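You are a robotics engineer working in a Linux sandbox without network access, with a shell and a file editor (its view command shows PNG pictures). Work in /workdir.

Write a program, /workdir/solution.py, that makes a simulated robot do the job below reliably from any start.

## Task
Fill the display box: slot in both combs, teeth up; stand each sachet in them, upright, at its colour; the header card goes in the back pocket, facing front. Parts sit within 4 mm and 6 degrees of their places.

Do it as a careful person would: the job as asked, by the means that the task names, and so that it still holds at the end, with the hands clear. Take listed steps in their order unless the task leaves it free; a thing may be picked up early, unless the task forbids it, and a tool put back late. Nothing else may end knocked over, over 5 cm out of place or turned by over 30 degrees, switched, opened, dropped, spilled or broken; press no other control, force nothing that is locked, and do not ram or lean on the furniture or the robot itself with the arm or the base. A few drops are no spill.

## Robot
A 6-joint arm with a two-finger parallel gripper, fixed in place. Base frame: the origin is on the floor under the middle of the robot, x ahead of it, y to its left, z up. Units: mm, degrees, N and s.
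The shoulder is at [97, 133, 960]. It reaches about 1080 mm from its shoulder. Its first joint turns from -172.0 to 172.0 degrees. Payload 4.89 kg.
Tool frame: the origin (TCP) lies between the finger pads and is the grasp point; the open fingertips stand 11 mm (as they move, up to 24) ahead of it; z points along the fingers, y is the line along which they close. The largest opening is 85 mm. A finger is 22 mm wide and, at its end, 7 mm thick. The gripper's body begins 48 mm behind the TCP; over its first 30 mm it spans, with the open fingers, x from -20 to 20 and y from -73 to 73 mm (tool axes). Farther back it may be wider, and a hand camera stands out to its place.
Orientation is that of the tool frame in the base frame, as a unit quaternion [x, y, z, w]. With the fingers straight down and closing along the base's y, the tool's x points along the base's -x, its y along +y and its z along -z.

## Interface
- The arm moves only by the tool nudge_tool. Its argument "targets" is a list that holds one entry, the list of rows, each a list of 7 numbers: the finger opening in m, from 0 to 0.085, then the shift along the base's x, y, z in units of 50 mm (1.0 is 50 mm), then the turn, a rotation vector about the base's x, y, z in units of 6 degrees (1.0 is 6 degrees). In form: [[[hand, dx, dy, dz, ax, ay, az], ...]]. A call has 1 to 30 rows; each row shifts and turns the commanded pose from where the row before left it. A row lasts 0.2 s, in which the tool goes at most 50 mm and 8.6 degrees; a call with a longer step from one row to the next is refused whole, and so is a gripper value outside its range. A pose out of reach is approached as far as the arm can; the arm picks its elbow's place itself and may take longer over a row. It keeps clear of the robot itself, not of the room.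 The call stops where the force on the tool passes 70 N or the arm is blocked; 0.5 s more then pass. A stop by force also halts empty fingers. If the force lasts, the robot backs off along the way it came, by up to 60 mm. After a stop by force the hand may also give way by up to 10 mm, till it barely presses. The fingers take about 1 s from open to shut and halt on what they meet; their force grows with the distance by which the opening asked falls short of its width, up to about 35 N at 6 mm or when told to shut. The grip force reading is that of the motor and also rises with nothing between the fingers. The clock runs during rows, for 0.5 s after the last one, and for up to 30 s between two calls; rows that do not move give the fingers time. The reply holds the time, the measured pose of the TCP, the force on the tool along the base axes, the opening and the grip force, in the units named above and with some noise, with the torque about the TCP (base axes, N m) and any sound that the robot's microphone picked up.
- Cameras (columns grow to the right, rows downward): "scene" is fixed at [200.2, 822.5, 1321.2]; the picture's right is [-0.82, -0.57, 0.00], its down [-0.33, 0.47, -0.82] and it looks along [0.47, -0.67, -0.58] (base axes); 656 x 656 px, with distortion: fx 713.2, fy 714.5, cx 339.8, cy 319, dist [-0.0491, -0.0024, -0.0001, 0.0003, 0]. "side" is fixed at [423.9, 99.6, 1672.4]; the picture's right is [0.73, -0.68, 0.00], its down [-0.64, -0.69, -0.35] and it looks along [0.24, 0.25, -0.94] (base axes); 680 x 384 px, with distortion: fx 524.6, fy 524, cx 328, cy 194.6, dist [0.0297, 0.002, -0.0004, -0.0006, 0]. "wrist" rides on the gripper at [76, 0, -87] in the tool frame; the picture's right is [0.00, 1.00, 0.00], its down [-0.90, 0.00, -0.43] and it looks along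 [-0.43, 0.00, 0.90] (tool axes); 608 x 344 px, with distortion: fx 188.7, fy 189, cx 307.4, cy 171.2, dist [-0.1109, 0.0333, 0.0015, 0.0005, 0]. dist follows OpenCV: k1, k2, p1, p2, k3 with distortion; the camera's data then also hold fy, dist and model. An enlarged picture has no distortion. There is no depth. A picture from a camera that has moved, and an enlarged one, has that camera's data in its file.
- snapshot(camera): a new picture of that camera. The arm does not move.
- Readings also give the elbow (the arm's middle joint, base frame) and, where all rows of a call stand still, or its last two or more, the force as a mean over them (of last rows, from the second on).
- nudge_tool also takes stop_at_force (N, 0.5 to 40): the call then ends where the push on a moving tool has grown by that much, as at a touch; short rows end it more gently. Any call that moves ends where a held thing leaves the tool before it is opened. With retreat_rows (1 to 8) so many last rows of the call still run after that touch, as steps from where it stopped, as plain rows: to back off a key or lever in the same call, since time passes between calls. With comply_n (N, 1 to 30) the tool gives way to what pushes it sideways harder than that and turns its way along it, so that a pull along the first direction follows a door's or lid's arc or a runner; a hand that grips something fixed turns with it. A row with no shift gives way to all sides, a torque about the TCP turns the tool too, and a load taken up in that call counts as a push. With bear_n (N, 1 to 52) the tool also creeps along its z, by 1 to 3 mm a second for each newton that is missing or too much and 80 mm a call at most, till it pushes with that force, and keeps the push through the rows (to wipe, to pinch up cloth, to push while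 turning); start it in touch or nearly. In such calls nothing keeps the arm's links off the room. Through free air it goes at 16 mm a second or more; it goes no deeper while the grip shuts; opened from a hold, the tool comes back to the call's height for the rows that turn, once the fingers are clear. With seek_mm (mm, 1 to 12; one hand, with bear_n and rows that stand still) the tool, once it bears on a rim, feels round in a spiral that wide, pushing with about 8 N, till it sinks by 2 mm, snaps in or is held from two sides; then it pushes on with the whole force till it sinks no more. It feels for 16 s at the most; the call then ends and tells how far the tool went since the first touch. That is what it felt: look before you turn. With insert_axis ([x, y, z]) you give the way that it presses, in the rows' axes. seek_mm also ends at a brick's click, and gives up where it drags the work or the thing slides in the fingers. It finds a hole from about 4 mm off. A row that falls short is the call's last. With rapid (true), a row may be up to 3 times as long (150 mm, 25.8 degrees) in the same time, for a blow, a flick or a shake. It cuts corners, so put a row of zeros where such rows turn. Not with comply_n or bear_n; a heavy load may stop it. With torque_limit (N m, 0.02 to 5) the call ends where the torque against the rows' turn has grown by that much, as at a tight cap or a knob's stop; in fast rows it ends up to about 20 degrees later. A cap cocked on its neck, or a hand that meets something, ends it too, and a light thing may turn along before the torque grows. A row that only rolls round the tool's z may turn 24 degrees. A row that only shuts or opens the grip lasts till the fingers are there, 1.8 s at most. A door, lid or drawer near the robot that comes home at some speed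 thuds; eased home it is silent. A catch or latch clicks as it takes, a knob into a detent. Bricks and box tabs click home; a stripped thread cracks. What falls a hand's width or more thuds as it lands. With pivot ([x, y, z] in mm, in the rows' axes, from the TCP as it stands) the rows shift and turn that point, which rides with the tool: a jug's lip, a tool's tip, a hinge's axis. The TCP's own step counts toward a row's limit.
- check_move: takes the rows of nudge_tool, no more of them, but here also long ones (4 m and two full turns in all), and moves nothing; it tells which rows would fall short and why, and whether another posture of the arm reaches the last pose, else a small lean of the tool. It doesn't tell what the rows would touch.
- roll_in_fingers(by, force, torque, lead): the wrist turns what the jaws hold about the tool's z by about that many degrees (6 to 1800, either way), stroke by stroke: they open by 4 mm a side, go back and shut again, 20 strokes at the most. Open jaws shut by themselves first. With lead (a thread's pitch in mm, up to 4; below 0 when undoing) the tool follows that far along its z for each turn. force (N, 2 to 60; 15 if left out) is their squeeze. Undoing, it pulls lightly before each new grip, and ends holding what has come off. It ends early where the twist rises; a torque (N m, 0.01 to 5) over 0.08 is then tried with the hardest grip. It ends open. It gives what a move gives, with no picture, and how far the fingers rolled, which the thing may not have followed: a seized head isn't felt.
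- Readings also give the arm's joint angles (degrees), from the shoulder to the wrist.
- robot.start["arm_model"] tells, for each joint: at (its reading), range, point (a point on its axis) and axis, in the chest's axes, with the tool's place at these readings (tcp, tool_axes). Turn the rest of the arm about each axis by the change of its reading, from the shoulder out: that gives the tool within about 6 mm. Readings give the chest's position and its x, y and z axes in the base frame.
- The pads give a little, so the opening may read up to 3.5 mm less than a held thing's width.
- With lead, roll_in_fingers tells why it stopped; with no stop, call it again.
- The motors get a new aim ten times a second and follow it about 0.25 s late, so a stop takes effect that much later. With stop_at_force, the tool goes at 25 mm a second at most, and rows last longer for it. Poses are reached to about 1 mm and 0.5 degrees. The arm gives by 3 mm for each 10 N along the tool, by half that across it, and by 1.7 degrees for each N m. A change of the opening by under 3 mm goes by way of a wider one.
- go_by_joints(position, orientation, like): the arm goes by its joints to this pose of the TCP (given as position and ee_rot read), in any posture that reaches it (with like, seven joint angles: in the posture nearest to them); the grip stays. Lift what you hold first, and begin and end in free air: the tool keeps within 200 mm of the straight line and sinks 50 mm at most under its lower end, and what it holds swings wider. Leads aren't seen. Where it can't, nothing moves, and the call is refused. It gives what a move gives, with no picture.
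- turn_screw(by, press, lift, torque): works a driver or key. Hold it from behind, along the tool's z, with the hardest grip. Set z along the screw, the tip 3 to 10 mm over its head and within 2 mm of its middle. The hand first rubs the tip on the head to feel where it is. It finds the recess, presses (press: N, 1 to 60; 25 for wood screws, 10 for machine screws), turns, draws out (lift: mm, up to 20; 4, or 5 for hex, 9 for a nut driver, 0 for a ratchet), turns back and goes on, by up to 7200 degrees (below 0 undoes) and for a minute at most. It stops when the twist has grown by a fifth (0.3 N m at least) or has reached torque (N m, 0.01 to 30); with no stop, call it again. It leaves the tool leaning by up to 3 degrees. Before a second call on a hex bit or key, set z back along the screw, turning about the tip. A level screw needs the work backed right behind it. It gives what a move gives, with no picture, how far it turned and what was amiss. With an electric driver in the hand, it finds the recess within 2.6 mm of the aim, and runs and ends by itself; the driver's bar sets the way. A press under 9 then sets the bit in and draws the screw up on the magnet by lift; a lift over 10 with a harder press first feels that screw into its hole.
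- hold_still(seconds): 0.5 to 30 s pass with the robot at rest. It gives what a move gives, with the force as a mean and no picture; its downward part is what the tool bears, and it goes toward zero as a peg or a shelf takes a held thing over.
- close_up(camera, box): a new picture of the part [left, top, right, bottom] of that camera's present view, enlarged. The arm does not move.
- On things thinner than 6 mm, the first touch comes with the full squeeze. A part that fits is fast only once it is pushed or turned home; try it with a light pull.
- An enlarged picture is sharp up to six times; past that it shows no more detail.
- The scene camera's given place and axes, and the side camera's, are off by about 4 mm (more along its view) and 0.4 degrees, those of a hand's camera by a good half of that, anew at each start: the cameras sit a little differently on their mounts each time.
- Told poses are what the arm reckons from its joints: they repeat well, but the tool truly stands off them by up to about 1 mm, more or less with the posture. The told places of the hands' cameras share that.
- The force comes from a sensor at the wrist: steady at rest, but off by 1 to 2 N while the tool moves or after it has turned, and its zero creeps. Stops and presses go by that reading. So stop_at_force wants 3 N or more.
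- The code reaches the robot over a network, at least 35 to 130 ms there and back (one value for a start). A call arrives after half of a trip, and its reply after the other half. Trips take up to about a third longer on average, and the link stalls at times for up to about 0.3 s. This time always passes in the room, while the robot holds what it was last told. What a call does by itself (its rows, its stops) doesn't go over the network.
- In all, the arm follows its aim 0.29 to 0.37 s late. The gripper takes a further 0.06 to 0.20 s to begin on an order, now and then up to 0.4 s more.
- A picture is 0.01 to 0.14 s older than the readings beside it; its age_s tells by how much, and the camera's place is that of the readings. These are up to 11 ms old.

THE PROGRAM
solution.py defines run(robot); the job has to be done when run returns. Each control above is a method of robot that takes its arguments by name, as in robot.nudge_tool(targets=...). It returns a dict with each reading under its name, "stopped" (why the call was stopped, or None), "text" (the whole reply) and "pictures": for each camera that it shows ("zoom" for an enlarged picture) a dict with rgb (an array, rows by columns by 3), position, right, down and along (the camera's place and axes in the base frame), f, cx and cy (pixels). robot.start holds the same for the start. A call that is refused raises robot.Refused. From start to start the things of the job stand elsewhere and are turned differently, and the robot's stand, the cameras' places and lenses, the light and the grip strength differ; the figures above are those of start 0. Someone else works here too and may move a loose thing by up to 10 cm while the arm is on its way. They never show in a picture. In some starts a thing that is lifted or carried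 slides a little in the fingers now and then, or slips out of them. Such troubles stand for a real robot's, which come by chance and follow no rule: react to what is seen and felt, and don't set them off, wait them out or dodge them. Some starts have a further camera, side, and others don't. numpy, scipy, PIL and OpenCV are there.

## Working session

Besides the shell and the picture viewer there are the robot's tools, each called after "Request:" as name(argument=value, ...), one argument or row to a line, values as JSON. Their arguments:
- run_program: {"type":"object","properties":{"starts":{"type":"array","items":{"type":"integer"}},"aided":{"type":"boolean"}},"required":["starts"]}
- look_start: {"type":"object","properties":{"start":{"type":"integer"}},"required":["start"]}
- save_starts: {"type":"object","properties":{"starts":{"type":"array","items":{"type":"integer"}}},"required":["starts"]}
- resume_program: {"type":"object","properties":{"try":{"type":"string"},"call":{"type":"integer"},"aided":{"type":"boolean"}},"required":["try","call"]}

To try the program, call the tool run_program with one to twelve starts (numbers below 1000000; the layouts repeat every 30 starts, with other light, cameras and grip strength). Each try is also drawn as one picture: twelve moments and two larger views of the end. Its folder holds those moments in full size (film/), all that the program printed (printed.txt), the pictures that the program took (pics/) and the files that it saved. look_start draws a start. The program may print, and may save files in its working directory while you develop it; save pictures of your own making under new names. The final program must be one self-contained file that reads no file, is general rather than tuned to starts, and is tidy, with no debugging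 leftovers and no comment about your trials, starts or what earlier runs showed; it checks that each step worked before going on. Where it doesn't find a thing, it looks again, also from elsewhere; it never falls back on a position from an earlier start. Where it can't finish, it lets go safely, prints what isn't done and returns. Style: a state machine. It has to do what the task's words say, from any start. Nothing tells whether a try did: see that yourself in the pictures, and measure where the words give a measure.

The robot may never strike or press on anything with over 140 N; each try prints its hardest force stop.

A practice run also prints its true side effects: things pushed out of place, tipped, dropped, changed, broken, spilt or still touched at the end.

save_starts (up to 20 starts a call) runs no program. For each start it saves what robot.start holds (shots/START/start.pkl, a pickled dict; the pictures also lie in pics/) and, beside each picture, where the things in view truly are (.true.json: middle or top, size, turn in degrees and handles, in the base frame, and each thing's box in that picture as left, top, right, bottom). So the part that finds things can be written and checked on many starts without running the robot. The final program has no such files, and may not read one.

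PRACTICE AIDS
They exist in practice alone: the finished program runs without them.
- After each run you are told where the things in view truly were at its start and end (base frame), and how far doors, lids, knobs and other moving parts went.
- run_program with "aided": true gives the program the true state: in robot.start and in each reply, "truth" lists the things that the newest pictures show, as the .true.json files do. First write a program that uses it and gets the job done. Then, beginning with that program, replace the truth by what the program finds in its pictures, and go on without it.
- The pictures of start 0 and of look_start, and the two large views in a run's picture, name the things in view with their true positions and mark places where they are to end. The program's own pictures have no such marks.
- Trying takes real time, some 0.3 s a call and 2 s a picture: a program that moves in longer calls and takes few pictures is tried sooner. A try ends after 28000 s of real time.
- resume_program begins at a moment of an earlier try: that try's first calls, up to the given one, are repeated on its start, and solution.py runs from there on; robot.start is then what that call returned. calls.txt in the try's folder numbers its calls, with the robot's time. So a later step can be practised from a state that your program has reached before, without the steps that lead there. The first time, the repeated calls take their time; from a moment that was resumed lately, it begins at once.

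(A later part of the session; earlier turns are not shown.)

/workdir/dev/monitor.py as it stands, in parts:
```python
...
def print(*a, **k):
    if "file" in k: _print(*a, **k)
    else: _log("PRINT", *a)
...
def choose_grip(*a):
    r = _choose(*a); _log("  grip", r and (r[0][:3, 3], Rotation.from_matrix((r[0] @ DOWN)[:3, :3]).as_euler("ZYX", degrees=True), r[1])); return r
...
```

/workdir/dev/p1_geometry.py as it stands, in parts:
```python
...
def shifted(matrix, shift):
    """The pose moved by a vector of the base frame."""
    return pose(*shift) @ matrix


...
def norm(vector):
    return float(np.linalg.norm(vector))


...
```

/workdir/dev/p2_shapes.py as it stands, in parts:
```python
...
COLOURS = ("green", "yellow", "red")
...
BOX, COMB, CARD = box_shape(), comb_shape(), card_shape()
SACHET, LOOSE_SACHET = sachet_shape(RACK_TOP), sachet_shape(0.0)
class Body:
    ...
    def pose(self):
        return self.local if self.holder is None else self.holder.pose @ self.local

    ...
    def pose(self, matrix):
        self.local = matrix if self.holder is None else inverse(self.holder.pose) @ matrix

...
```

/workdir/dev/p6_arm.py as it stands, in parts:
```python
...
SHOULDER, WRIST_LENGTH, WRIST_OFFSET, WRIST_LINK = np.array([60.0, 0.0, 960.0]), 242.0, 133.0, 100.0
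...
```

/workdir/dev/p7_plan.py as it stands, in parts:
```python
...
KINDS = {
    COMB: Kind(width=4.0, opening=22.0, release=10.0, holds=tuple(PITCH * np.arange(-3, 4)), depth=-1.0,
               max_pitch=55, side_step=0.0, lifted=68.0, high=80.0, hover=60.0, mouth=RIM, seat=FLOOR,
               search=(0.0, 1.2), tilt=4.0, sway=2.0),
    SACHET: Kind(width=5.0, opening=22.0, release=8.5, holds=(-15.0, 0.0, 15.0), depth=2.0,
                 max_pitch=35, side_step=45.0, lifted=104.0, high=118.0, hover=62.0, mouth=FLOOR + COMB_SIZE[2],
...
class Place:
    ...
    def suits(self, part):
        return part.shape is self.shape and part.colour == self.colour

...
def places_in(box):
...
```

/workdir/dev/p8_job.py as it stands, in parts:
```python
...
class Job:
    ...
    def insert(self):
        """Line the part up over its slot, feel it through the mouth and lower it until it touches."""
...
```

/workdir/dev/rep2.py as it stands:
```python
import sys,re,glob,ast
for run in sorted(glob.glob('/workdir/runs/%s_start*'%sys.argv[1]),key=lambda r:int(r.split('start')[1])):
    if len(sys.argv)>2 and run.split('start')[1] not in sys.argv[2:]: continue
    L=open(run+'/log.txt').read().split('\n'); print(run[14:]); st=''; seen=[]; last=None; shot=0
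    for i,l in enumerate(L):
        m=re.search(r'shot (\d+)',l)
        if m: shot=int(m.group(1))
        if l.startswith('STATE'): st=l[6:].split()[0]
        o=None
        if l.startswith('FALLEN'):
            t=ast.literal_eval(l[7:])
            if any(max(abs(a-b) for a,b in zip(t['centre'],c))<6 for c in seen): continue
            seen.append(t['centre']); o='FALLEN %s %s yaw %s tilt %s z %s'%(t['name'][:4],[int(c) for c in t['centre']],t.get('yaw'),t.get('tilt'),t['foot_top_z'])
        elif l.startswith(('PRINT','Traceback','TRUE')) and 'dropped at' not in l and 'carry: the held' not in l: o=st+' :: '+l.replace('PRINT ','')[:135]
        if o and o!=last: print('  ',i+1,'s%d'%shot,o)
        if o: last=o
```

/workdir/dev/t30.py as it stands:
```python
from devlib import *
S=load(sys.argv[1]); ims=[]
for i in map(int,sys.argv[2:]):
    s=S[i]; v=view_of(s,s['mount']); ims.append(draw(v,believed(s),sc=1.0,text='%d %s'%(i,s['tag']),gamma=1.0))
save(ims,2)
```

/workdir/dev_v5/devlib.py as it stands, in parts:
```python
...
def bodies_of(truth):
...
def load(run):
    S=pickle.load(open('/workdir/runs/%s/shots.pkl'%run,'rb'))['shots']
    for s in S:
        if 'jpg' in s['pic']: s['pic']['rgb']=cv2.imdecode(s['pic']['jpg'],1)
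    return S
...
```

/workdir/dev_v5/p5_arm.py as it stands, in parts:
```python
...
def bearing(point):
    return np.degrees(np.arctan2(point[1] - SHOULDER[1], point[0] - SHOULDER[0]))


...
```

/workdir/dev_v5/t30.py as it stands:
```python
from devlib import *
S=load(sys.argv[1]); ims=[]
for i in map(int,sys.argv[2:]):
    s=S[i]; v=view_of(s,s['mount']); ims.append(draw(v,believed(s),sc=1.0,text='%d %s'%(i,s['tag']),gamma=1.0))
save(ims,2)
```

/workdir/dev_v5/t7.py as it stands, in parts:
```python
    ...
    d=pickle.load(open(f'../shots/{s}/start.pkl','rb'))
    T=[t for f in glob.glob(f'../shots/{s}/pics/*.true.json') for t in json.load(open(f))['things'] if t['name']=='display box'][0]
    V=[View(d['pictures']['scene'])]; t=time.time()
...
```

```bash
cd /workdir/dev; python3 rep2.py 027 125 123 | cut -c1-175 | head -70; python3 - <<'EOF'
import sys; sys.path.insert(0,'/workdir/dev')
from devlib import *
S=load('027_start125'); last=None
for i,s in enumerate(S):
    b=[t for t in s['truth'] if t['name']=='display box']
    if b and (last is None or norm(np.array(b[0]['centre'])-last)>3): last=np.array(b[0]['centre']); print(i,s['tag'],last,end=' | ')
EOF
```

```text
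027_start123
   214 s26 FALLEN mint [506, 553, 787] yaw 39.0 tilt 14 z [748.0, 827.0]
   251 s33 seek :: found [506.6 552.9 787.9] yaw 38 tilt 14 lean 14 z [748. 828.] err [ 0.5 -0.5  0.9] yaw -0.6 tilt 14/14.3 cpu 8
   315 s40 seek :: found [561.8 634.4 790.4] yaw 132 tilt 29 lean 18 z [734. 847.] err [ -52.  -114.5   11.4] yaw -85.8 tilt 30/18.5 cpu 7
   323 s40 retrieve :: retrieve: the green sachet is not between the fingers
   357 s47 seek :: found [576.6 642.1 790.4] yaw 32 tilt 91 lean 2 z [732. 848.] err [-138.5   32.5   11.4] yaw -5.9 tilt 30/2.4 cpu 8
   360 s47 retrieve :: the fingers have no way to the fallen green sachet
   474 s57 approach :: approach: the yellow sachet is not where it was
   624 s86 grasp :: grasp: the fingers met something at the yellow sachet
   779 s114 FALLEN mint [441, 598, 779] yaw 38.0 tilt 30 z [743.0, 815.0]
   780 s114 FALLEN cham [436, 574, 778] yaw 38.0 tilt 44 z [747.0, 809.0]
   884 s127 grasp :: grasp: the fingers met something at the yellow sachet
   1028 s156 approach :: approach: the yellow sachet is not where it was
   1169 s185 grasp :: grasp: the fingers met something at the yellow sachet
   1610 s272 approach :: approach: the yellow sachet is not where it was
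   1899 s330 grasp :: grasp: the fingers met something at the yellow sachet
   2042 s359 approach :: approach: the yellow sachet is not where it was
   2333 s417 grasp :: grasp: the fingers met something at the yellow sachet
   2474 s446 approach :: approach: the yellow sachet is not where it was
   2658 s478 FALLEN mint [427, 608, 779] yaw 36.0 tilt 30 z [743.0, 815.0]
   2659 s478 FALLEN cham [428, 582, 773] yaw 36.0 tilt 48 z [744.0, 802.0]
   2660 s478 FALLEN hibi [457, 577, 770] yaw 36.0 tilt 60 z [747.0, 792.0]
   2698 s485 seek :: found nothing
   2835 s511 approach :: approach: the red sachet is not where it was
   3022 s544 grasp :: grasp: the fingers met something at the red sachet
   3296 s602 approach :: approach: the red sachet is not where it was
   3564 s660 grasp :: grasp: the fingers met something at the red sachet
   3700 s689 approach :: approach: the red sachet is not where it was
   3836 s719 report :: Not done: green sachet in slot 3, yellow sachet in slot 5, yellow sachet in slot 6, red sachet in slot 9, header card
   3851 s721 report :: TRUE BAD [222.7   4.5] ['green sachet in slot 3 [ 0.8 21.5  0. ] 3/0', 'yellow sachet in slot 5 [ 0.7 23.1  0. ] 0/0', 'yellow sachet i
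027_start125
   98 s10 lift :: lift: the comb is not between the fingers
   263 s34 FALLEN mint [829, 429, 798] yaw 43.0 tilt 19 z [751.0, 845.0]
   297 s41 seek :: found nothing
   466 s63 approach :: approach: no grip on the green sachet reaches its place
   807 s141 FALLEN mint [832, 440, 792] yaw 38.0 tilt 18 z [736.0, 847.0]
   808 s141 FALLEN cham [792, 465, 804] yaw 40.0 tilt 20 z [763.0, 846.0]
   841 s148 seek :: found [798.4 477.  793.6] yaw 100 tilt 97 lean 16 z [733. 854.] err [-10.7   8.4 -10.4] yaw 60.0 tilt 20/15.6 cpu 10
   904 s155 seek :: found [598.  572.1 780.6] yaw 123 tilt 90 lean 2 z [723. 838.] err [ 3.4 -2.2 -0.4] yaw 13.2 tilt 90/2.2 cpu 10
   995 s165 insert :: the yellow sachet caught on the way in
   1678 s244 FALLEN mint [816, 462, 791] yaw 34.0 tilt 18 z [735.0, 846.0]
   1679 s244 FALLEN cham [729, 386, 739] yaw -31.0 tilt 90 z [736.0, 741.0]
   1715 s251 seek :: found nothing
   1947 s286 FALLEN mint [862, 424, 790] yaw 47.0 tilt 18 z [735.0, 846.0]
   1949 s286 FALLEN hibi [912, 346, 790] yaw 45.0 tilt 54 z [764.0, 815.0]
   1990 s294 seek :: found [902.4 356.6 803.4] yaw 52 tilt 35 lean 33 z [759. 848.] err [ 2.4 14.1 13.4] yaw 6.8 tilt 54/32.6 cpu 9
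   2164 s315 approach :: approach: no grip on the red sachet reaches its place
   2292 s342 approach :: approach: no grip on the green sachet reaches its place
   2436 s369 approach :: approach: no grip on the red sachet reaches its place
   2582 s396 approach :: approach: no grip on the green sachet reaches its place
   2863 s448 approach :: approach: no grip on the red sachet reaches its place
   3155 s502 approach :: approach: no grip on the header card reaches its place
   4027 s663 report :: Not done: green sachet in slot 3, yellow sachet in slot 4, red sachet in slot 9, header card
   4042 s665 report :: TRUE BAD [330.2   5.1] ['green sachet in slot 3 [ 0.9 22.6  0. ] 4/1', 'yellow sachet in slot 4 [  0.1 -22.8   0. ] 0/1', 'red sachet i
0 find_box [870. 417. 748.] | 32 insert comb [869. 421. 748.] | 55 carry green sachet [858. 434. 748.] | 168 insert yellow sachet [856. 437. 748.] | 171 seek yellow sachet [853. 440. 748.] | 183 insert yellow sachet [850. 443. 748.] | 185 insert yellow sachet [847. 446. 748.] | 198 insert yellow sachet [849. 442. 748.] | 200 insert yellow sachet [852. 438. 748.] | 202 seek yellow sachet [855. 434. 748.] | 213 insert yellow sachet [852. 438. 748.] | 215 insert yellow sachet [849. 441. 748.] | 217 seek yellow sachet [846. 444. 748.] | 229 insert yellow sachet [844. 447. 748.] | 232 seek yellow sachet [842. 450. 748.] | 281 carry red sachet [882. 420. 748.] | 295 seek red sachet [879. 424. 748.] | 307 carry red sachet [963. 378. 748.] | 
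```

```bash
cd /workdir/runs; sed -n 251,292p 027_start123/log.txt | grep -v miss | cut -c1-175; echo; sed -n 1990,2070p 027_start125/log.txt | grep -v miss | cut -c1-175
```

```text
PRINT found [506.6 552.9 787.9] yaw 38 tilt 14 lean 14 z [748. 828.] err [ 0.5 -0.5  0.9] yaw -0.6 tilt 14/14.3 cpu 8
STATE retrieve green sachet | green sachet in slot 1 cpu 24
  pinch (array([ 0.,  0., 78.]), array([ 0., -0.,  0.]), 22.0) cpu 1
    #95 t153 n7 d[-121.8  -55.6  -72.1] -> [519.6, 537.2, 868.4] F[0.0, -0.8, 0.4] T[0.1, -0.01, -0.03] w22.1 q7 -5 
    #96 t155 n5 d[ -7.1   8.5 -43.6] -> [512.9, 546.0, 824.4] F[0.0, 0.3, -0.1] T[-0.05, 0.01, 0.01] w22.1 q7 -4 
    #97 t161 n3 d[0. 0. 0.] -> [513.0, 546.0, 824.9] F[0.1, 0.8, 0.1] T[-0.11, -0.02, 0.05] w6.9 q7 -4 
    #98 t163 n6 d[ 6.9 -8.7 43.6] -> [520.0, 536.3, 868.7] F[0.2, 0.9, -0.8] T[-0.13, 0.04, 0.02] w6.3 q7 -5 
    #99 t165 n5 d[-65.6  48.5  34.3] -> [453.5, 585.4, 902.8] F[0.8, -0.1, -0.5] T[0.02, 0.12, -0.02] w6.3 q7 7 
    #100 t168 n8 d[  0.2   0.  -70. ] -> [453.1, 585.5, 847.8] F[-0.1, 0.2, 1.3] T[0.02, -0.02, 0.01] w6.3 q7 7 stopped in row 8: the force on the tool changed by as much as w
STATE put_back green sachet | green sachet in slot 1 cpu 24
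    #101 t169 n26 d[  1.   -0.1 -51.1] -> [453.1, 585.6, 847.8] F[-0.7, 0.6, 1.0] T[-0.1, -0.09, -0.01] w6.3 q7 7 stopped in row 3: the force on the tool changed by as much as
    #102 t170 n3 d[0. 0. 8.] -> [453.9, 584.9, 855.8] F[-0.8, 0.1, -0.7] T[-0.03, -0.11, -0.02] w6.3 q7 7 
    #103 t171 n1 d[0.2 0.8 0. ] -> [454.2, 586.3, 855.6] F[0.5, 0.3, 0.1] T[-0.06, 0.06, 0.0] w6.3 q7 7 
    #104 t173 n30 d[ -0.2  -0.  -59.1] -> [453.9, 586.5, 847.9] F[0.5, -0.2, 0.6] T[0.05, 0.04, 0.04] w6.3 q7 7 stopped in row 7: the force on the tool changed by as much as w
    #105 t174 n3 d[0. 0. 8.] -> [454.0, 586.4, 856.0] F[0.2, -0.5, -0.2] T[0.08, 0.03, 0.02] w6.3 q7 7 
    #106 t175 n1 d[ 0.8 -1.8 -0. ] -> [454.7, 584.7, 856.0] F[0.5, -0.4, -0.4] T[0.04, 0.07, -0.01] w6.3 q7 7 
    #107 t177 n30 d[  0.   -0.  -59.3] -> [454.8, 585.3, 848.0] F[-0.2, 0.0, 0.9] T[0.03, -0.05, 0.03] w6.3 q7 7 stopped in row 6: the force on the tool changed by as much as 
    #108 t178 n3 d[0. 0. 8.] -> [455.1, 584.6, 855.9] F[-0.3, -0.2, -1.0] T[0.04, -0.05, 0.03] w6.3 q7 7 
    #109 t179 n1 d[-0.9  0.5  0. ] -> [453.6, 584.8, 855.8] F[0.2, 0.5, 1.0] T[-0.08, 0.05, -0.02] w6.3 q7 7 
    #110 t181 n30 d[  0.1   0.2 -59.3] -> [453.3, 585.1, 847.8] F[-0.2, 0.3, 1.4] T[-0.04, -0.03, 0.01] w6.3 q7 7 stopped in row 7: the force on the tool changed by as much as
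    #111 t182 n3 d[0. 0. 0.] -> [453.8, 584.3, 848.0] F[-0.3, 0.5, 0.4] T[-0.07, -0.08, 0.01] w7.9 q7 7 
    #112 t184 n4 d[ 0.  -0.1 50. ] -> [454.3, 584.8, 898.1] F[-0.3, 0.5, -0.5] T[-0.06, -0.08, 0.01] w7.9 q7 7 
STATE seek green sachet | green sachet in slot 1 cpu 24
    #113 t185 n2 d[ 0.6 -0.  22.4] -> [454.1, 584.5, 919.9] F[0.0, 0.0, -0.8] T[0.01, -0.04, 0.0] w7.9 q7 7 
    #114 t188 n11 d[ 243.2 -114.8   80.1] -> [697.5, 470.0, 999.7] F[-0.8, 0.8, -0.3] T[-0.11, -0.12, -0.01] w85.1 q7 -24 
    #115 shot 34 f 210
  fit display box v1 agree 0.95 colour 0.92 moved [-0.1  0.   0.   0.  -0.  -0. ] err [-0.4 -0.6  0.9] yaw -0.5 tilt 0/0.0
    #116 t190 n4 d[-73.1  21.4 -39.8] -> [624.0, 491.5, 961.1] F[-0.2, 0.7, 0.5] T[-0.1, -0.04, -0.01] w85.1 q7 -20 

PRINT found [902.4 356.6 803.4] yaw 52 tilt 35 lean 33 z [759. 848.] err [ 2.4 14.1 13.4] yaw 6.8 tilt 54/32.6 cpu 9
STATE retrieve red sachet | red sachet in slot 8 cpu 150
  pinch (array([-45.,   0.,  78.]), array([ 0., -0.,  0.]), 22.0) cpu 1
    #895 t1494 n7 d[-101.2  -73.5  -75.9] -> [831.5, 340.2, 863.3] F[0.5, -6.2, -9.3] T[0.59, -0.51, 0.37] w21.9 q7 -33 
    #896 t1497 n5 d[ 23.6  -9.9 -37. ] -> [854.9, 329.8, 826.1] F[-0.5, 0.4, 0.4] T[-0.03, -0.03, 0.0] w21.9 q7 -34 
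    #897 t1499 n3 d[0. 0. 0.] -> [855.3, 329.7, 828.4] F[0.7, -0.9, 3.5] T[-0.22, -0.22, -0.06] w6.8 q7 -34 
    #898 t1501 n6 d[-17.1  17.2  37.9] -> [837.3, 347.1, 864.5] F[0.4, -0.2, -1.0] T[-0.01, -0.03, -0.02] w5.6 q7 -33 
    #899 t1503 n8 d[  52.2 -160.1   38.3] -> [889.4, 187.3, 902.3] F[-0.5, 0.8, 1.3] T[-0.14, -0.1, 0.0] w5.6 q7 -30 
    #900 t1507 n7 d[  0.2  -0.1 -69.6] -> [890.1, 186.7, 839.4] F[0.5, -0.7, 2.7] T[0.12, -0.1, 0.0] w5.3 q7 -30 stopped in row 7: the force on the tool changed by as much as 
STATE put_back red sachet | red sachet in slot 8 cpu 151
    #901 t1508 n21 d[  0.1   0.2 -41.3] -> [890.0, 186.7, 839.3] F[1.0, -0.1, 0.5] T[0.02, 0.02, 0.0] w5.3 q7 -30 stopped in row 3: the force on the tool changed by as much as
    #902 t1510 n3 d[0. 0. 8.] -> [889.7, 186.8, 847.2] F[0.7, 0.1, -0.4] T[-0.03, 0.08, -0.02] w5.3 q7 -30 
    #903 t1510 n1 d[-0.3  1.  -0. ] -> [889.2, 188.4, 847.0] F[-0.1, -0.1, -0.6] T[0.0, -0.03, -0.02] w5.3 q7 -30 
    #904 t1515 n25 d[  0.1  -0.2 -49.1] -> [889.5, 188.5, 815.6] F[0.8, -0.2, 2.1] T[0.04, 0.09, 0.02] w5.3 q7 -29 stopped in row 18: the force on the tool changed by as much 
    #905 t1516 n3 d[0. 0. 8.] -> [889.5, 188.4, 823.6] F[0.1, 0.2, -1.2] T[0.0, 0.06, 0.03] w5.3 q7 -29 
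    #906 t1517 n1 d[ 1.2 -2.4  0. ] -> [890.6, 185.6, 823.4] F[0.1, 0.7, 0.9] T[-0.01, 0.04, 0.04] w5.3 q7 -30 
    #907 t1519 n13 d[  0.    0.1 -25.5] -> [890.4, 185.6, 815.5] F[0.5, -0.2, 1.1] T[0.03, 0.04, -0.03] w5.3 q7 -30 stopped in row 7: the force on the tool changed by as much 
    #908 t1520 n3 d[0. 0. 8.] -> [890.5, 185.7, 823.5] F[-0.1, -0.5, 0.0] T[0.09, -0.02, -0.04] w5.3 q7 -30 
    #909 t1521 n1 d[-0.4  1.5 -0. ] -> [890.5, 187.0, 823.6] F[0.4, 0.0, 0.6] T[-0.09, 0.03, 0.03] w5.3 q7 -29 
    #910 t1523 n13 d[ -0.1   0.  -25.4] -> [890.5, 187.1, 815.7] F[0.7, -0.4, 0.6] T[0.04, 0.08, -0.01] w5.3 q7 -29 stopped in row 6: the force on the tool changed by as much 
    #911 t1524 n3 d[0. 0. 0.] -> [890.5, 187.1, 815.7] F[0.4, -0.6, 0.3] T[0.07, 0.06, 0.0] w8.0 q7 -29 
    #912 t1526 n4 d[ 0.2 -0.1 50. ] -> [890.1, 186.8, 865.4] F[0.2, -0.6, -0.6] T[0.07, 0.02, 0.0] w8.0 q7 -29 
STATE seek red sachet | red sachet in slot 8 cpu 151
    #913 t1528 n4 d[-0.5 -0.1 55.6] -> [890.2, 186.9, 920.9] F[-0.1, -0.6, -0.4] T[0.07, -0.04, -0.02] w8.0 q7 -29 
    #914 t1530 n10 d[-27.5 232.8  80.9] -> [862.8, 420.4, 1002.2] F[0.0, -1.2, -0.8] T[0.18, -0.02, 0.02] w85.2 q7 -27 
    #915 shot 295 f 220
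  fit display box v1 agree 0.86 colour 0.87 moved [-4.7  1.6 -0.   0.   0.  -1. ] err [1.4 1.2 1.7] yaw -0.7 tilt 0/0.0
    #916 t1532 n4 d[-43.3  46.5 -39.6] -> [819.2, 466.5, 962.7] F[-0.3, -1.1, -0.3] T[0.15, -0.05, -0.01] w85.2 q7 -22 
    #917 shot 296 f 454
    #918 t1535 n6 d[  79.3 -105.5    0.2] -> [897.7, 361.6, 962.2] F[-0.4, -0.5, -0.6] T[0.07, -0.07, 0.03] w85.2 q7 -30 
    #919 shot 297 f 450
    #920 t1537 n4 d[-54.  -49.5 -21.4] -> [844.1, 312.0, 941.0] F[-0.5, -0.5, 0.2] T[0.1, -0.07, -0.02] w85.2 q7 -32 
    #921 shot 298 f 208
    #922 t1539 n7 d[  12.2 -170.     0.1] -> [856.0, 141.9, 941.5] F[0.2, -0.8, -0.4] T[0.09, 0.02, -0.03] w85.2 q7 -44 
    #923 shot 299 f 194
    #924 t1541 n6 d[127.5 -20.9   0.4] -> [983.6, 121.1, 942.0] F[-0.6, -0.4, -0.8] T[0.06, -0.07, 0.01] w85.2 q7 -46 
    #925 shot 300 f 211
    #926 t1544 n6 d[-26.9 148.4   0.3] -> [957.2, 268.9, 942.0] F[-0.1, -0.9, -0.6] T[0.13, -0.02, 0.03] w85.2 q7 -36 
    #927 shot 301 f 220
  fit red sachet v4 agree 0.82 colour 0.91 moved [-3.6  1.  -0.2  0.4 -0.  -0.2] err [ 1.5 -0.7  1.1] yaw -0.2 tilt 0/0.4
STATE choose red sachet | red sachet in slot 8 cpu 152
STATE approach red sachet | red sachet in slot 8 cpu 152
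  grip (array([ 0.,  0., 78.]), array([180.,  15.,   0.]), 0)
    #928 t1552 n30 d[-50.8 -19.  -78.7] -> [907.4, 249.5, 864.3] F[0.3, 5.5, 6.9] T[-1.06, 0.15, -0.13] w22.4 q7 154 
    #929 t1553 n1 d[0. 0. 0.] -> [907.4, 249.5, 864.2] F[-0.2, 5.7, 7.3] T[-1.09, 0.09, -0.14] w22.4 q7 154 
    #930 shot 302 f 393
  fit red sachet v1 agree 0.96 colour 0.69 moved [-0.4 -1.1 -0.2 -1.6 -0.  -0.4] err [ 1.1 -0.7  0.9] yaw -0.5 tilt 0/1.3
STATE grasp red sachet | red sachet in slot 8 cpu 153
    #931 t1554 n4 d[ 24.2 -38.5 -18.7] -> [930.9, 210.6, 844.9] F[-0.4, 5.8, 7.1] T[-1.11, 0.06, -0.14] w22.4 q7 151 
    #932 t1557 n5 d[ -0.1   0.2 -42. ] -> [931.4, 210.9, 803.2] F[-0.1, -0.2, 0.0] T[0.03, 0.01, 0.01] w22.4 q7 151 
    #933 t1559 n3 d[0. 0. 0.] -> [931.4, 211.0, 803.1] F[-0.1, 0.0, 0.2] T[0.09, 0.04, 0.03] w5.3 q7 151 
STATE lift red sachet | red sachet in slot 8 cpu 153
    #934 t1560 n4 d[ 0.4 -0.3 30.1] -> [932.0, 210.2, 833.5] F[0.4, 0.8, -0.4] T[-0.1, 0.04, -0.04] w5.3 q7 151 
    #935 t1562 n3 d[-0.2  0.2 69.9] -> [931.2, 210.5, 902.9] F[0.5, 0.3, -0.4] T[-0.03, 0.07, -0.04] w5.3 q7 151 
STATE carry red sachet | red sachet in slot 8 cpu 153
    #936 t1565 n7 d[ -8.3 164.5  14.4] -> [922.9, 376.2, 917.7] F[0.2, -1.1, -0.5] T[0.18, 0.03, 0.02] w5.3 q7 150 
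```

```bash
cd /workdir/dev; python3 - <<'EOF'
from devlib import *
S=load('027_start125')
for i in range(293,312):
    s=S[i]; print(i,s['tag'],s['call'],s['t'],np.round(s['p']),[(t['centre'],t.get('yaw')) for t in s['truth'] if t['name']=='display box'])
EOF
sed -n 2068,2110p ../runs/027_start125/log.txt | grep -v miss | cut -c1-175; python3 t30.py 027_start125 301 303 305 307
```

```text
293 seek red sachet 892 1480.3 [970. 272. 940.] [([882.0, 419.0, 748.0], -45.0)]
294 seek red sachet 894 1482.3 [933. 413. 940.] [([882.0, 419.0, 748.0], -45.0)]
295 seek red sachet 915 1530.4 [ 863.  420. 1002.] [([879.0, 424.0, 748.0], -45.0)]
296 seek red sachet 917 1532.2 [819. 466. 963.] [([879.0, 424.0, 748.0], -45.0)]
297 seek red sachet 919 1535.2 [898. 362. 962.] [([879.0, 424.0, 748.0], -45.0)]
298 seek red sachet 921 1536.8 [844. 312. 941.] [([879.0, 424.0, 748.0], -45.0)]
299 seek red sachet 923 1539.1 [856. 142. 942.] [([879.0, 424.0, 748.0], -45.0)]
300 seek red sachet 925 1541.1 [984. 121. 942.] [([879.0, 424.0, 748.0], -45.0)]
301 seek red sachet 927 1544.1 [957. 269. 942.] [([879.0, 424.0, 748.0], -45.0)]
302 approach red sachet 930 1552.7 [907. 250. 864.] [([879.0, 424.0, 748.0], -45.0)]
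303 carry red sachet 937 1564.6 [923. 376. 918.] [([879.0, 424.0, 748.0], -45.0)]
304 insert red sachet 939 1568.0 [923. 377. 862.] [([879.0, 424.0, 748.0], -45.0)]
305 check red sachet 947 1583.0 [954. 344. 874.] [([879.0, 424.0, 748.0], -45.0)]
306 approach red sachet 949 1589.2 [662. 412. 865.] [([879.0, 424.0, 748.0], -45.0)]
307 carry red sachet 956 1601.2 [927. 350. 917.] [([963.0, 378.0, 748.0], -34.0)]
308 follow_box red sachet 958 1603.5 [ 861.  424. 1002.] [([963.0, 378.0, 748.0], -34.0)]
309 seek red sachet 966 1621.5 [916. 375. 998.] [([963.0, 378.0, 748.0], -34.0)]
310 seek red sachet 968 1623.2 [878. 404. 963.] [([963.0, 378.0, 748.0], -34.0)]
311 seek red sachet 970 1625.1 [957. 317. 958.] [([963.0, 378.0, 748.0], -34.0)]
STATE carry red sachet | red sachet in slot 8 cpu 153
    #936 t1565 n7 d[ -8.3 164.5  14.4] -> [922.9, 376.2, 917.7] F[0.2, -1.1, -0.5] T[0.18, 0.03, 0.02] w5.3 q7 150 
    #937 shot 303 f 463
  fit display box v1 agree 0.75 colour 0.76 moved [-0.9  0.8 -0.   0.   0.  -0. ] err [0.4 2.  1.7] yaw -0.7 tilt 0/0.0
STATE insert red sachet | red sachet in slot 8 cpu 153
    #938 t1568 n7 d[ -0.1   1.  -56.1] -> [923.1, 376.8, 862.0] F[0.3, 0.0, 1.1] T[-0.03, 0.1, 0.01] w5.3 q7 150 
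    #939 shot 304 f 380
  fit display box v1 agree 0.78 colour 0.58 moved [-0.  -0.5 -0.   0.   0.  -0. ] err [0.4 1.5 1.7] yaw -0.7 tilt 0/0.0
    #940 t1570 n1 d[-0.4 -0.3 -0.1] -> [922.3, 377.2, 861.3] F[0.0, 0.0, 1.4] T[-0.03, 0.06, -0.02] w5.3 q7 150 
    #941 t1575 n22 d[  0.1  -0.2 -26. ] -> [922.5, 377.0, 835.2] F[0.6, 0.4, -0.9] T[-0.02, 0.06, 0.0] w5.3 q7 150 
    #942 t1578 n8 d[  0.   -0.2 -22.9] -> [922.3, 376.9, 815.1] F[-1.1, 0.8, 1.3] T[-0.15, -0.16, -0.03] w5.3 q7 150 stopped in row 8: the force on the tool changed by as much
STATE release red sachet | red sachet in slot 8 cpu 153
    #943 t1578 n1 d[ 1.9 -1.9 -0. ] -> [924.1, 374.7, 815.6] F[-0.7, 0.8, 0.7] T[-0.12, -0.01, -0.01] w5.3 q7 150 
    #944 t1580 n3 d[0. 0. 0.] -> [924.2, 374.6, 815.7] F[-0.1, 0.5, 0.3] T[-0.11, 0.0, -0.01] w8.0 q7 150 
    #945 t1581 n4 d[ 1.1 -1.2 50. ] -> [924.9, 374.0, 864.8] F[-0.5, 0.6, -0.5] T[-0.07, -0.07, -0.03] w8.0 q7 150 
STATE check red sachet | red sachet in slot 8 cpu 153
    #946 t1583 n4 d[ 28.6 -29.8   8.5] -> [954.0, 344.0, 873.7] F[-0.9, 0.4, -0.3] T[-0.07, -0.13, -0.03] w8.0 q7 148 
    #947 shot 305 f 387
  fit display box v1 agree 0.61 colour 1.00 moved [ 0.1  0.  -0.   0.   0.   0. ] err [0.5 1.6 1.7] yaw -0.7 tilt 0/0.0
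  fit red sachet v1 agree 0.96 colour 0.65 moved [ 0.6  4.5 -0.2  3.  -0.   0.1] err [1.6 1.6 0.9] yaw 0.4 tilt 0/3.0
STATE choose red sachet | red sachet in slot 8 cpu 153
STATE approach red sachet | red sachet in slot 9 cpu 153
  grip (array([-15.,   0.,  78.]), array([  0., -15.,   0.]), 0)
    #948 t1589 n25 d[-292.9   68.4   -9.1] -> [661.9, 412.5, 864.7] F[-0.9, -5.2, -6.3] T[0.93, -0.22, 0.13] w21.9 q7 0 
    #949 shot 306 f 364
  fit red sachet v1 agree 0.86 colour 1.00 moved [-1.  -1.   0.1  0.6  0.   0.7] err [ 0.7 -1.   2. ] yaw -0.5 tilt 0/0.5
STATE grasp red sachet | red sachet in slot 9 cpu 153
    #950 t1591 n4 d[-18.8  39.6 -18.7] -> [643.0, 452.4, 845.8] F[-0.7, -5.1, -6.6] T[0.9, -0.22, 0.15] w21.9 q7 3 
    #951 t1594 n5 d[ -0.1  -0.1 -42. ] -> [642.9, 452.8, 804.1] F[0.2, 0.0, -0.1] T[0.0, 0.02, 0.0] w21.9 q7 3 
    #952 t1595 n3 d[0. 0. 0.] -> [642.8, 452.9, 804.1] F[-0.1, 0.6, 0.2] T[0.02, 0.04, 0.03] w5.3 q7 3 
STATE lift red sachet | red sachet in slot 9 cpu 153
    #953 t1597 n4 d[ 0.2  0.5 30.1] -> [642.8, 452.6, 833.5] F[0.3, -0.2, -0.4] T[0.06, 0.02, -0.01] w5.3 q7 3 
```

View /workdir/pics/a.jpg

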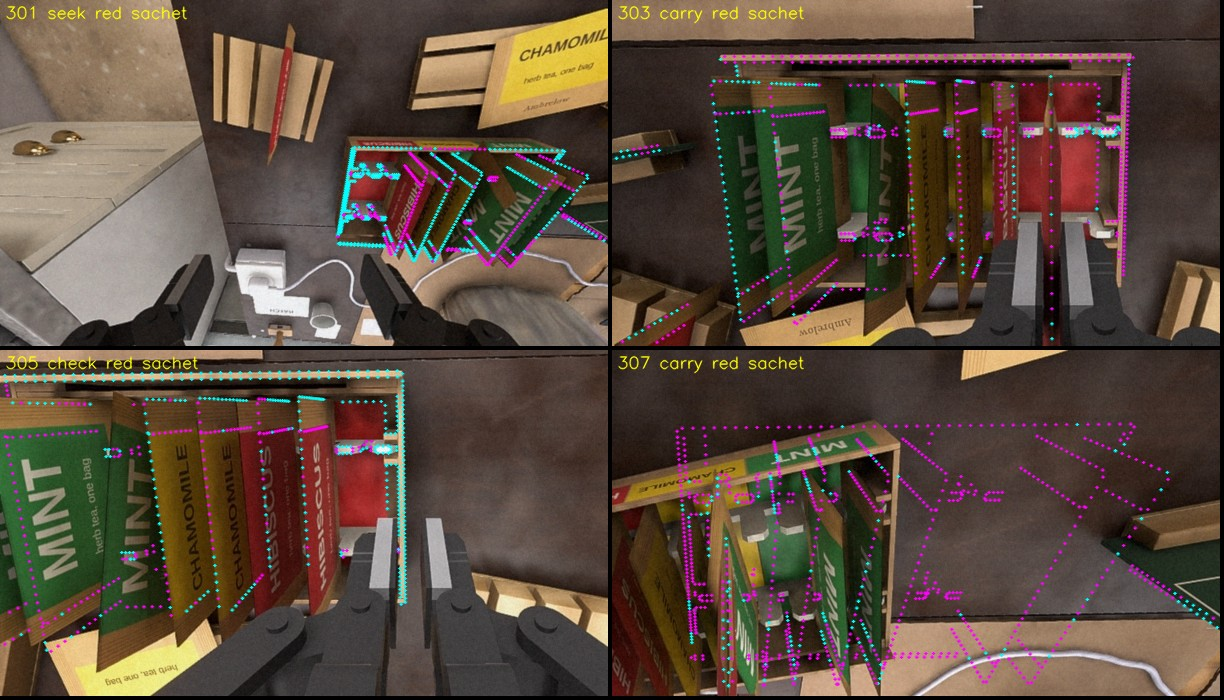

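```bash
cd /workdir/dev; cat > t39.py <<'EOF'
import devlib
from devlib import *
import json, dataclasses
if len(sys.argv)>1:
    for sh,p in zip((COMB,SACHET,CARD),sys.argv[1:]): KINDS[sh]=dataclasses.replace(KINDS[sh],max_pitch=int(p))
def one(s):
    th={}
    for f in glob.glob(f'../shots/{s}/pics/*.true.json'):
        for t in json.load(open(f))['things']: th[(t['name'],tuple(t['centre']))]=t
    Bs=bodies_of(th.values()); box=[b for b in Bs if b.shape is BOX][0]; box.colour=COLOURS; P0=box.pose.copy(); out=[]
    for d in (0,50,100):
        box.pose=shifted(P0,d*pose(rz=bearing(P0[:3,3]))[:3,0]); PL=places_in(box); line=''
        for pl in (PL[0],PL[2],PL[6],PL[10],PL[11]):
            c=[p for p in Bs if pl.suits(p)]
            if not c: line+=' none'; continue
            r=choose_grip(c[0],box.pose@pl.local,Bs)
            line+=' FAIL' if r is None else ' %4.0f'%np.degrees(np.arccos(-r[0][2,2]))
        out.append(line)
    return '%2d %4.0f '%(s,norm(P0[:2,3]-SHOULDER[:2]))+' |'.join(out)
from multiprocessing import Pool
with Pool(2) as P: print('\n'.join(P.map(one,range(30))))
EOF
OMP_NUM_THREADS=1 python3 t39.py
```

```text
 0  754     0    0    0    0    0 |    0    0    0    0    0 |    0    0    0    0   10
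 1  864     0    0    0    0   25 |   30    0    5   15 FAIL | FAIL   15   20   30 FAIL
 2  828     0    0    0    0    0 |   10    0    0    5   45 | FAIL    5   10   20 FAIL
 3  765     0    0    0    0    0 |    0    0    0    0   10 |    0    0    0    0   25
 4  849     0    0    0    0    5 |   25    0    5   15   50 | FAIL   10   20   30 FAIL
 5  911    25    0    5   15   45 | FAIL   15   20   30 FAIL | FAIL   25   30   35 FAIL
 6  849     0    5    0    0   10 |   15    0    5   10   45 | FAIL   15   15   25 FAIL
 7  755     0   15    0    0    0 |    0    0    0    0    5 |    0    0    0    0   15
 8  793     0    0    0    0    0 |    0    0    0    5   15 |   10    0    5   20   35
 9  772     0    0    0    0    0 |    0   10    0    0   15 |    0    0    0    5   25
10  783     0    0    0    0    0 |    0   10    0    0    0 |    0    0    0    5   15
11  887     5    0    0    5   25 | FAIL   10   10   20 FAIL | FAIL   25   25   35 FAIL
12  823     0    0    0    0    0 |    5    0    0    5   30 |   35    5   10   20 FAIL
13  942    35    5   15   30   35 | FAIL   20   30 FAIL FAIL | FAIL   35 FAIL FAIL FAIL
14  783     0    0    0    0    0 |    0    0    0    0    0 |   15    0    0    5   50
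15  865     0    0    0   10   15 |   30    0   10   20   45 | FAIL   15   25   35 FAIL
16  855     0    5    0    0    0 |    0   20    5    5    0 |   25   35   20   15    0
17  739     0    0    0    0    0 |    0    0    0    0    0 |    0    0    0    0    0
18  886     0    0    0    5   15 | FAIL    5   10   20 FAIL | FAIL   20   25   35 FAIL
19  817     0    0    0    0   10 |    0    0    0    5   25 |   30    0    5   15   40
20  870     0    0    0   10   20 |   35    0   10   20   45 | FAIL   15   25   35 FAIL
21  862     0    0    0    0   20 |   25    0    5   15   45 | FAIL   15   20   30 FAIL
22  867     0    0    0   10   25 |   30    5    5   20   40 | FAIL   15   20   30 FAIL
23  825     0    0    0    0    0 |    5    0    0    5   30 |   35    5   10   20 FAIL
24  838     0    0    0    0    0 |   20    0    0    5   45 | FAIL   10   10   20 FAIL
25  805     0    0    0    0    5 |    0    0    0    0   20 |   25    5    5   15 FAIL
26  788     0    0    0    0    0 |    0    5    0    0    0 |   10    0    0   15   30
27  746     0    0    0    0    0 |    0    0    0    0    0 |    0    0    0    0    5
28  824     0    0    0    0    0 |    0    0    0    5   35 | FAIL   10   10   20 FAIL
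29  742     0    0    0    0    0 |    0    0    0    0    0 |    0    0    0    0    5
```

```bash
cd /workdir/dev; cat > t40.py <<'EOF'
import pickle,glob,numpy as np,sys
from collections import Counter
n=0; names=Counter()
for f in sorted(glob.glob('/workdir/runs/0*/shots.pkl')):
    if not any(a in f for a in sys.argv[1:]): continue
    try: S=pickle.load(open(f,'rb'))['shots']
    except Exception: continue
    seen={}; out=[]
    for i,s in enumerate(S):
        for t in s.get('truth') or []:
            nm=t['name']
            if nm.endswith(' sachet') or nm in('card comb','header card'): continue
            c=np.array(t['centre']); L=seen.setdefault(nm,[])
            if not L: names[nm]+=1
            if not L or min(np.linalg.norm(c-p) for p in L)>15:
                if len(L)>=(2 if nm=='sachet rack' else 1): out.append((i,nm,L[-1].tolist(),c.tolist()))
                L.append(c)
    n+=bool(seen)
    if out: print(f[14:-10],str(out)[:200])
print(n,names)
EOF
python3 t40.py 012_ 013_ 014_ 015_ 016_ 017_ 018_ 02
```

```text
026_start120 [(55, 'card rack', [597.0, 570.0, 733.0], [621.0, 584.0, 733.0])]
026_start121 [(27, 'card rack', [639.0, 525.0, 733.0], [665.0, 538.0, 733.0]), (74, 'display box', [833.0, 386.0, 748.0], [845.0, 374.0, 748.0])]
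026_start122 [(53, 'card rack', [641.0, 628.0, 733.0], [659.0, 647.0, 733.0])]
026_start123 [(39, 'card rack', [563.0, 654.0, 733.0], [579.0, 672.0, 733.0]), (94, 'display box', [682.0, 446.0, 748.0], [659.0, 475.0, 748.0]), (115, 'display box', [659.0, 475.0, 748.0], [681.0, 467.0, 748.0]),
026_start124 [(45, 'card rack', [653.0, 538.0, 733.0], [662.0, 562.0, 733.0])]
026_start125 [(43, 'card rack', [711.0, 594.0, 733.0], [726.0, 616.0, 733.0])]
026_start126 [(92, 'display box', [799.0, 417.0, 748.0], [857.0, 396.0, 748.0])]
026_start127 [(43, 'card rack', [580.0, 502.0, 733.0], [599.0, 522.0, 733.0])]
027_start123 [(419, 'sachet rack', [474.0, 562.0, 734.0], [462.0, 574.0, 734.0])]
027_start125 [(55, 'display box', [870.0, 417.0, 748.0], [858.0, 434.0, 748.0]), (185, 'display box', [858.0, 434.0, 748.0], [847.0, 446.0, 748.0]), (307, 'display box', [847.0, 446.0, 748.0], [963.0, 378.0, 748.0
027_start126 [(331, 'sachet rack', [554.0, 468.0, 734.0], [567.0, 460.0, 734.0])]
110 Counter({'display box': 110, 'comb rack': 110, 'crimping iron cord': 110, 'sachet rack': 110, 'card rack': 110, 'leaf sack': 110, 'crimping iron plug': 110, 'ink pad': 74, 'crimping iron jaw': 41, 'index card': 2, 'scale lid': 1, 'weighing cup': 1})
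```

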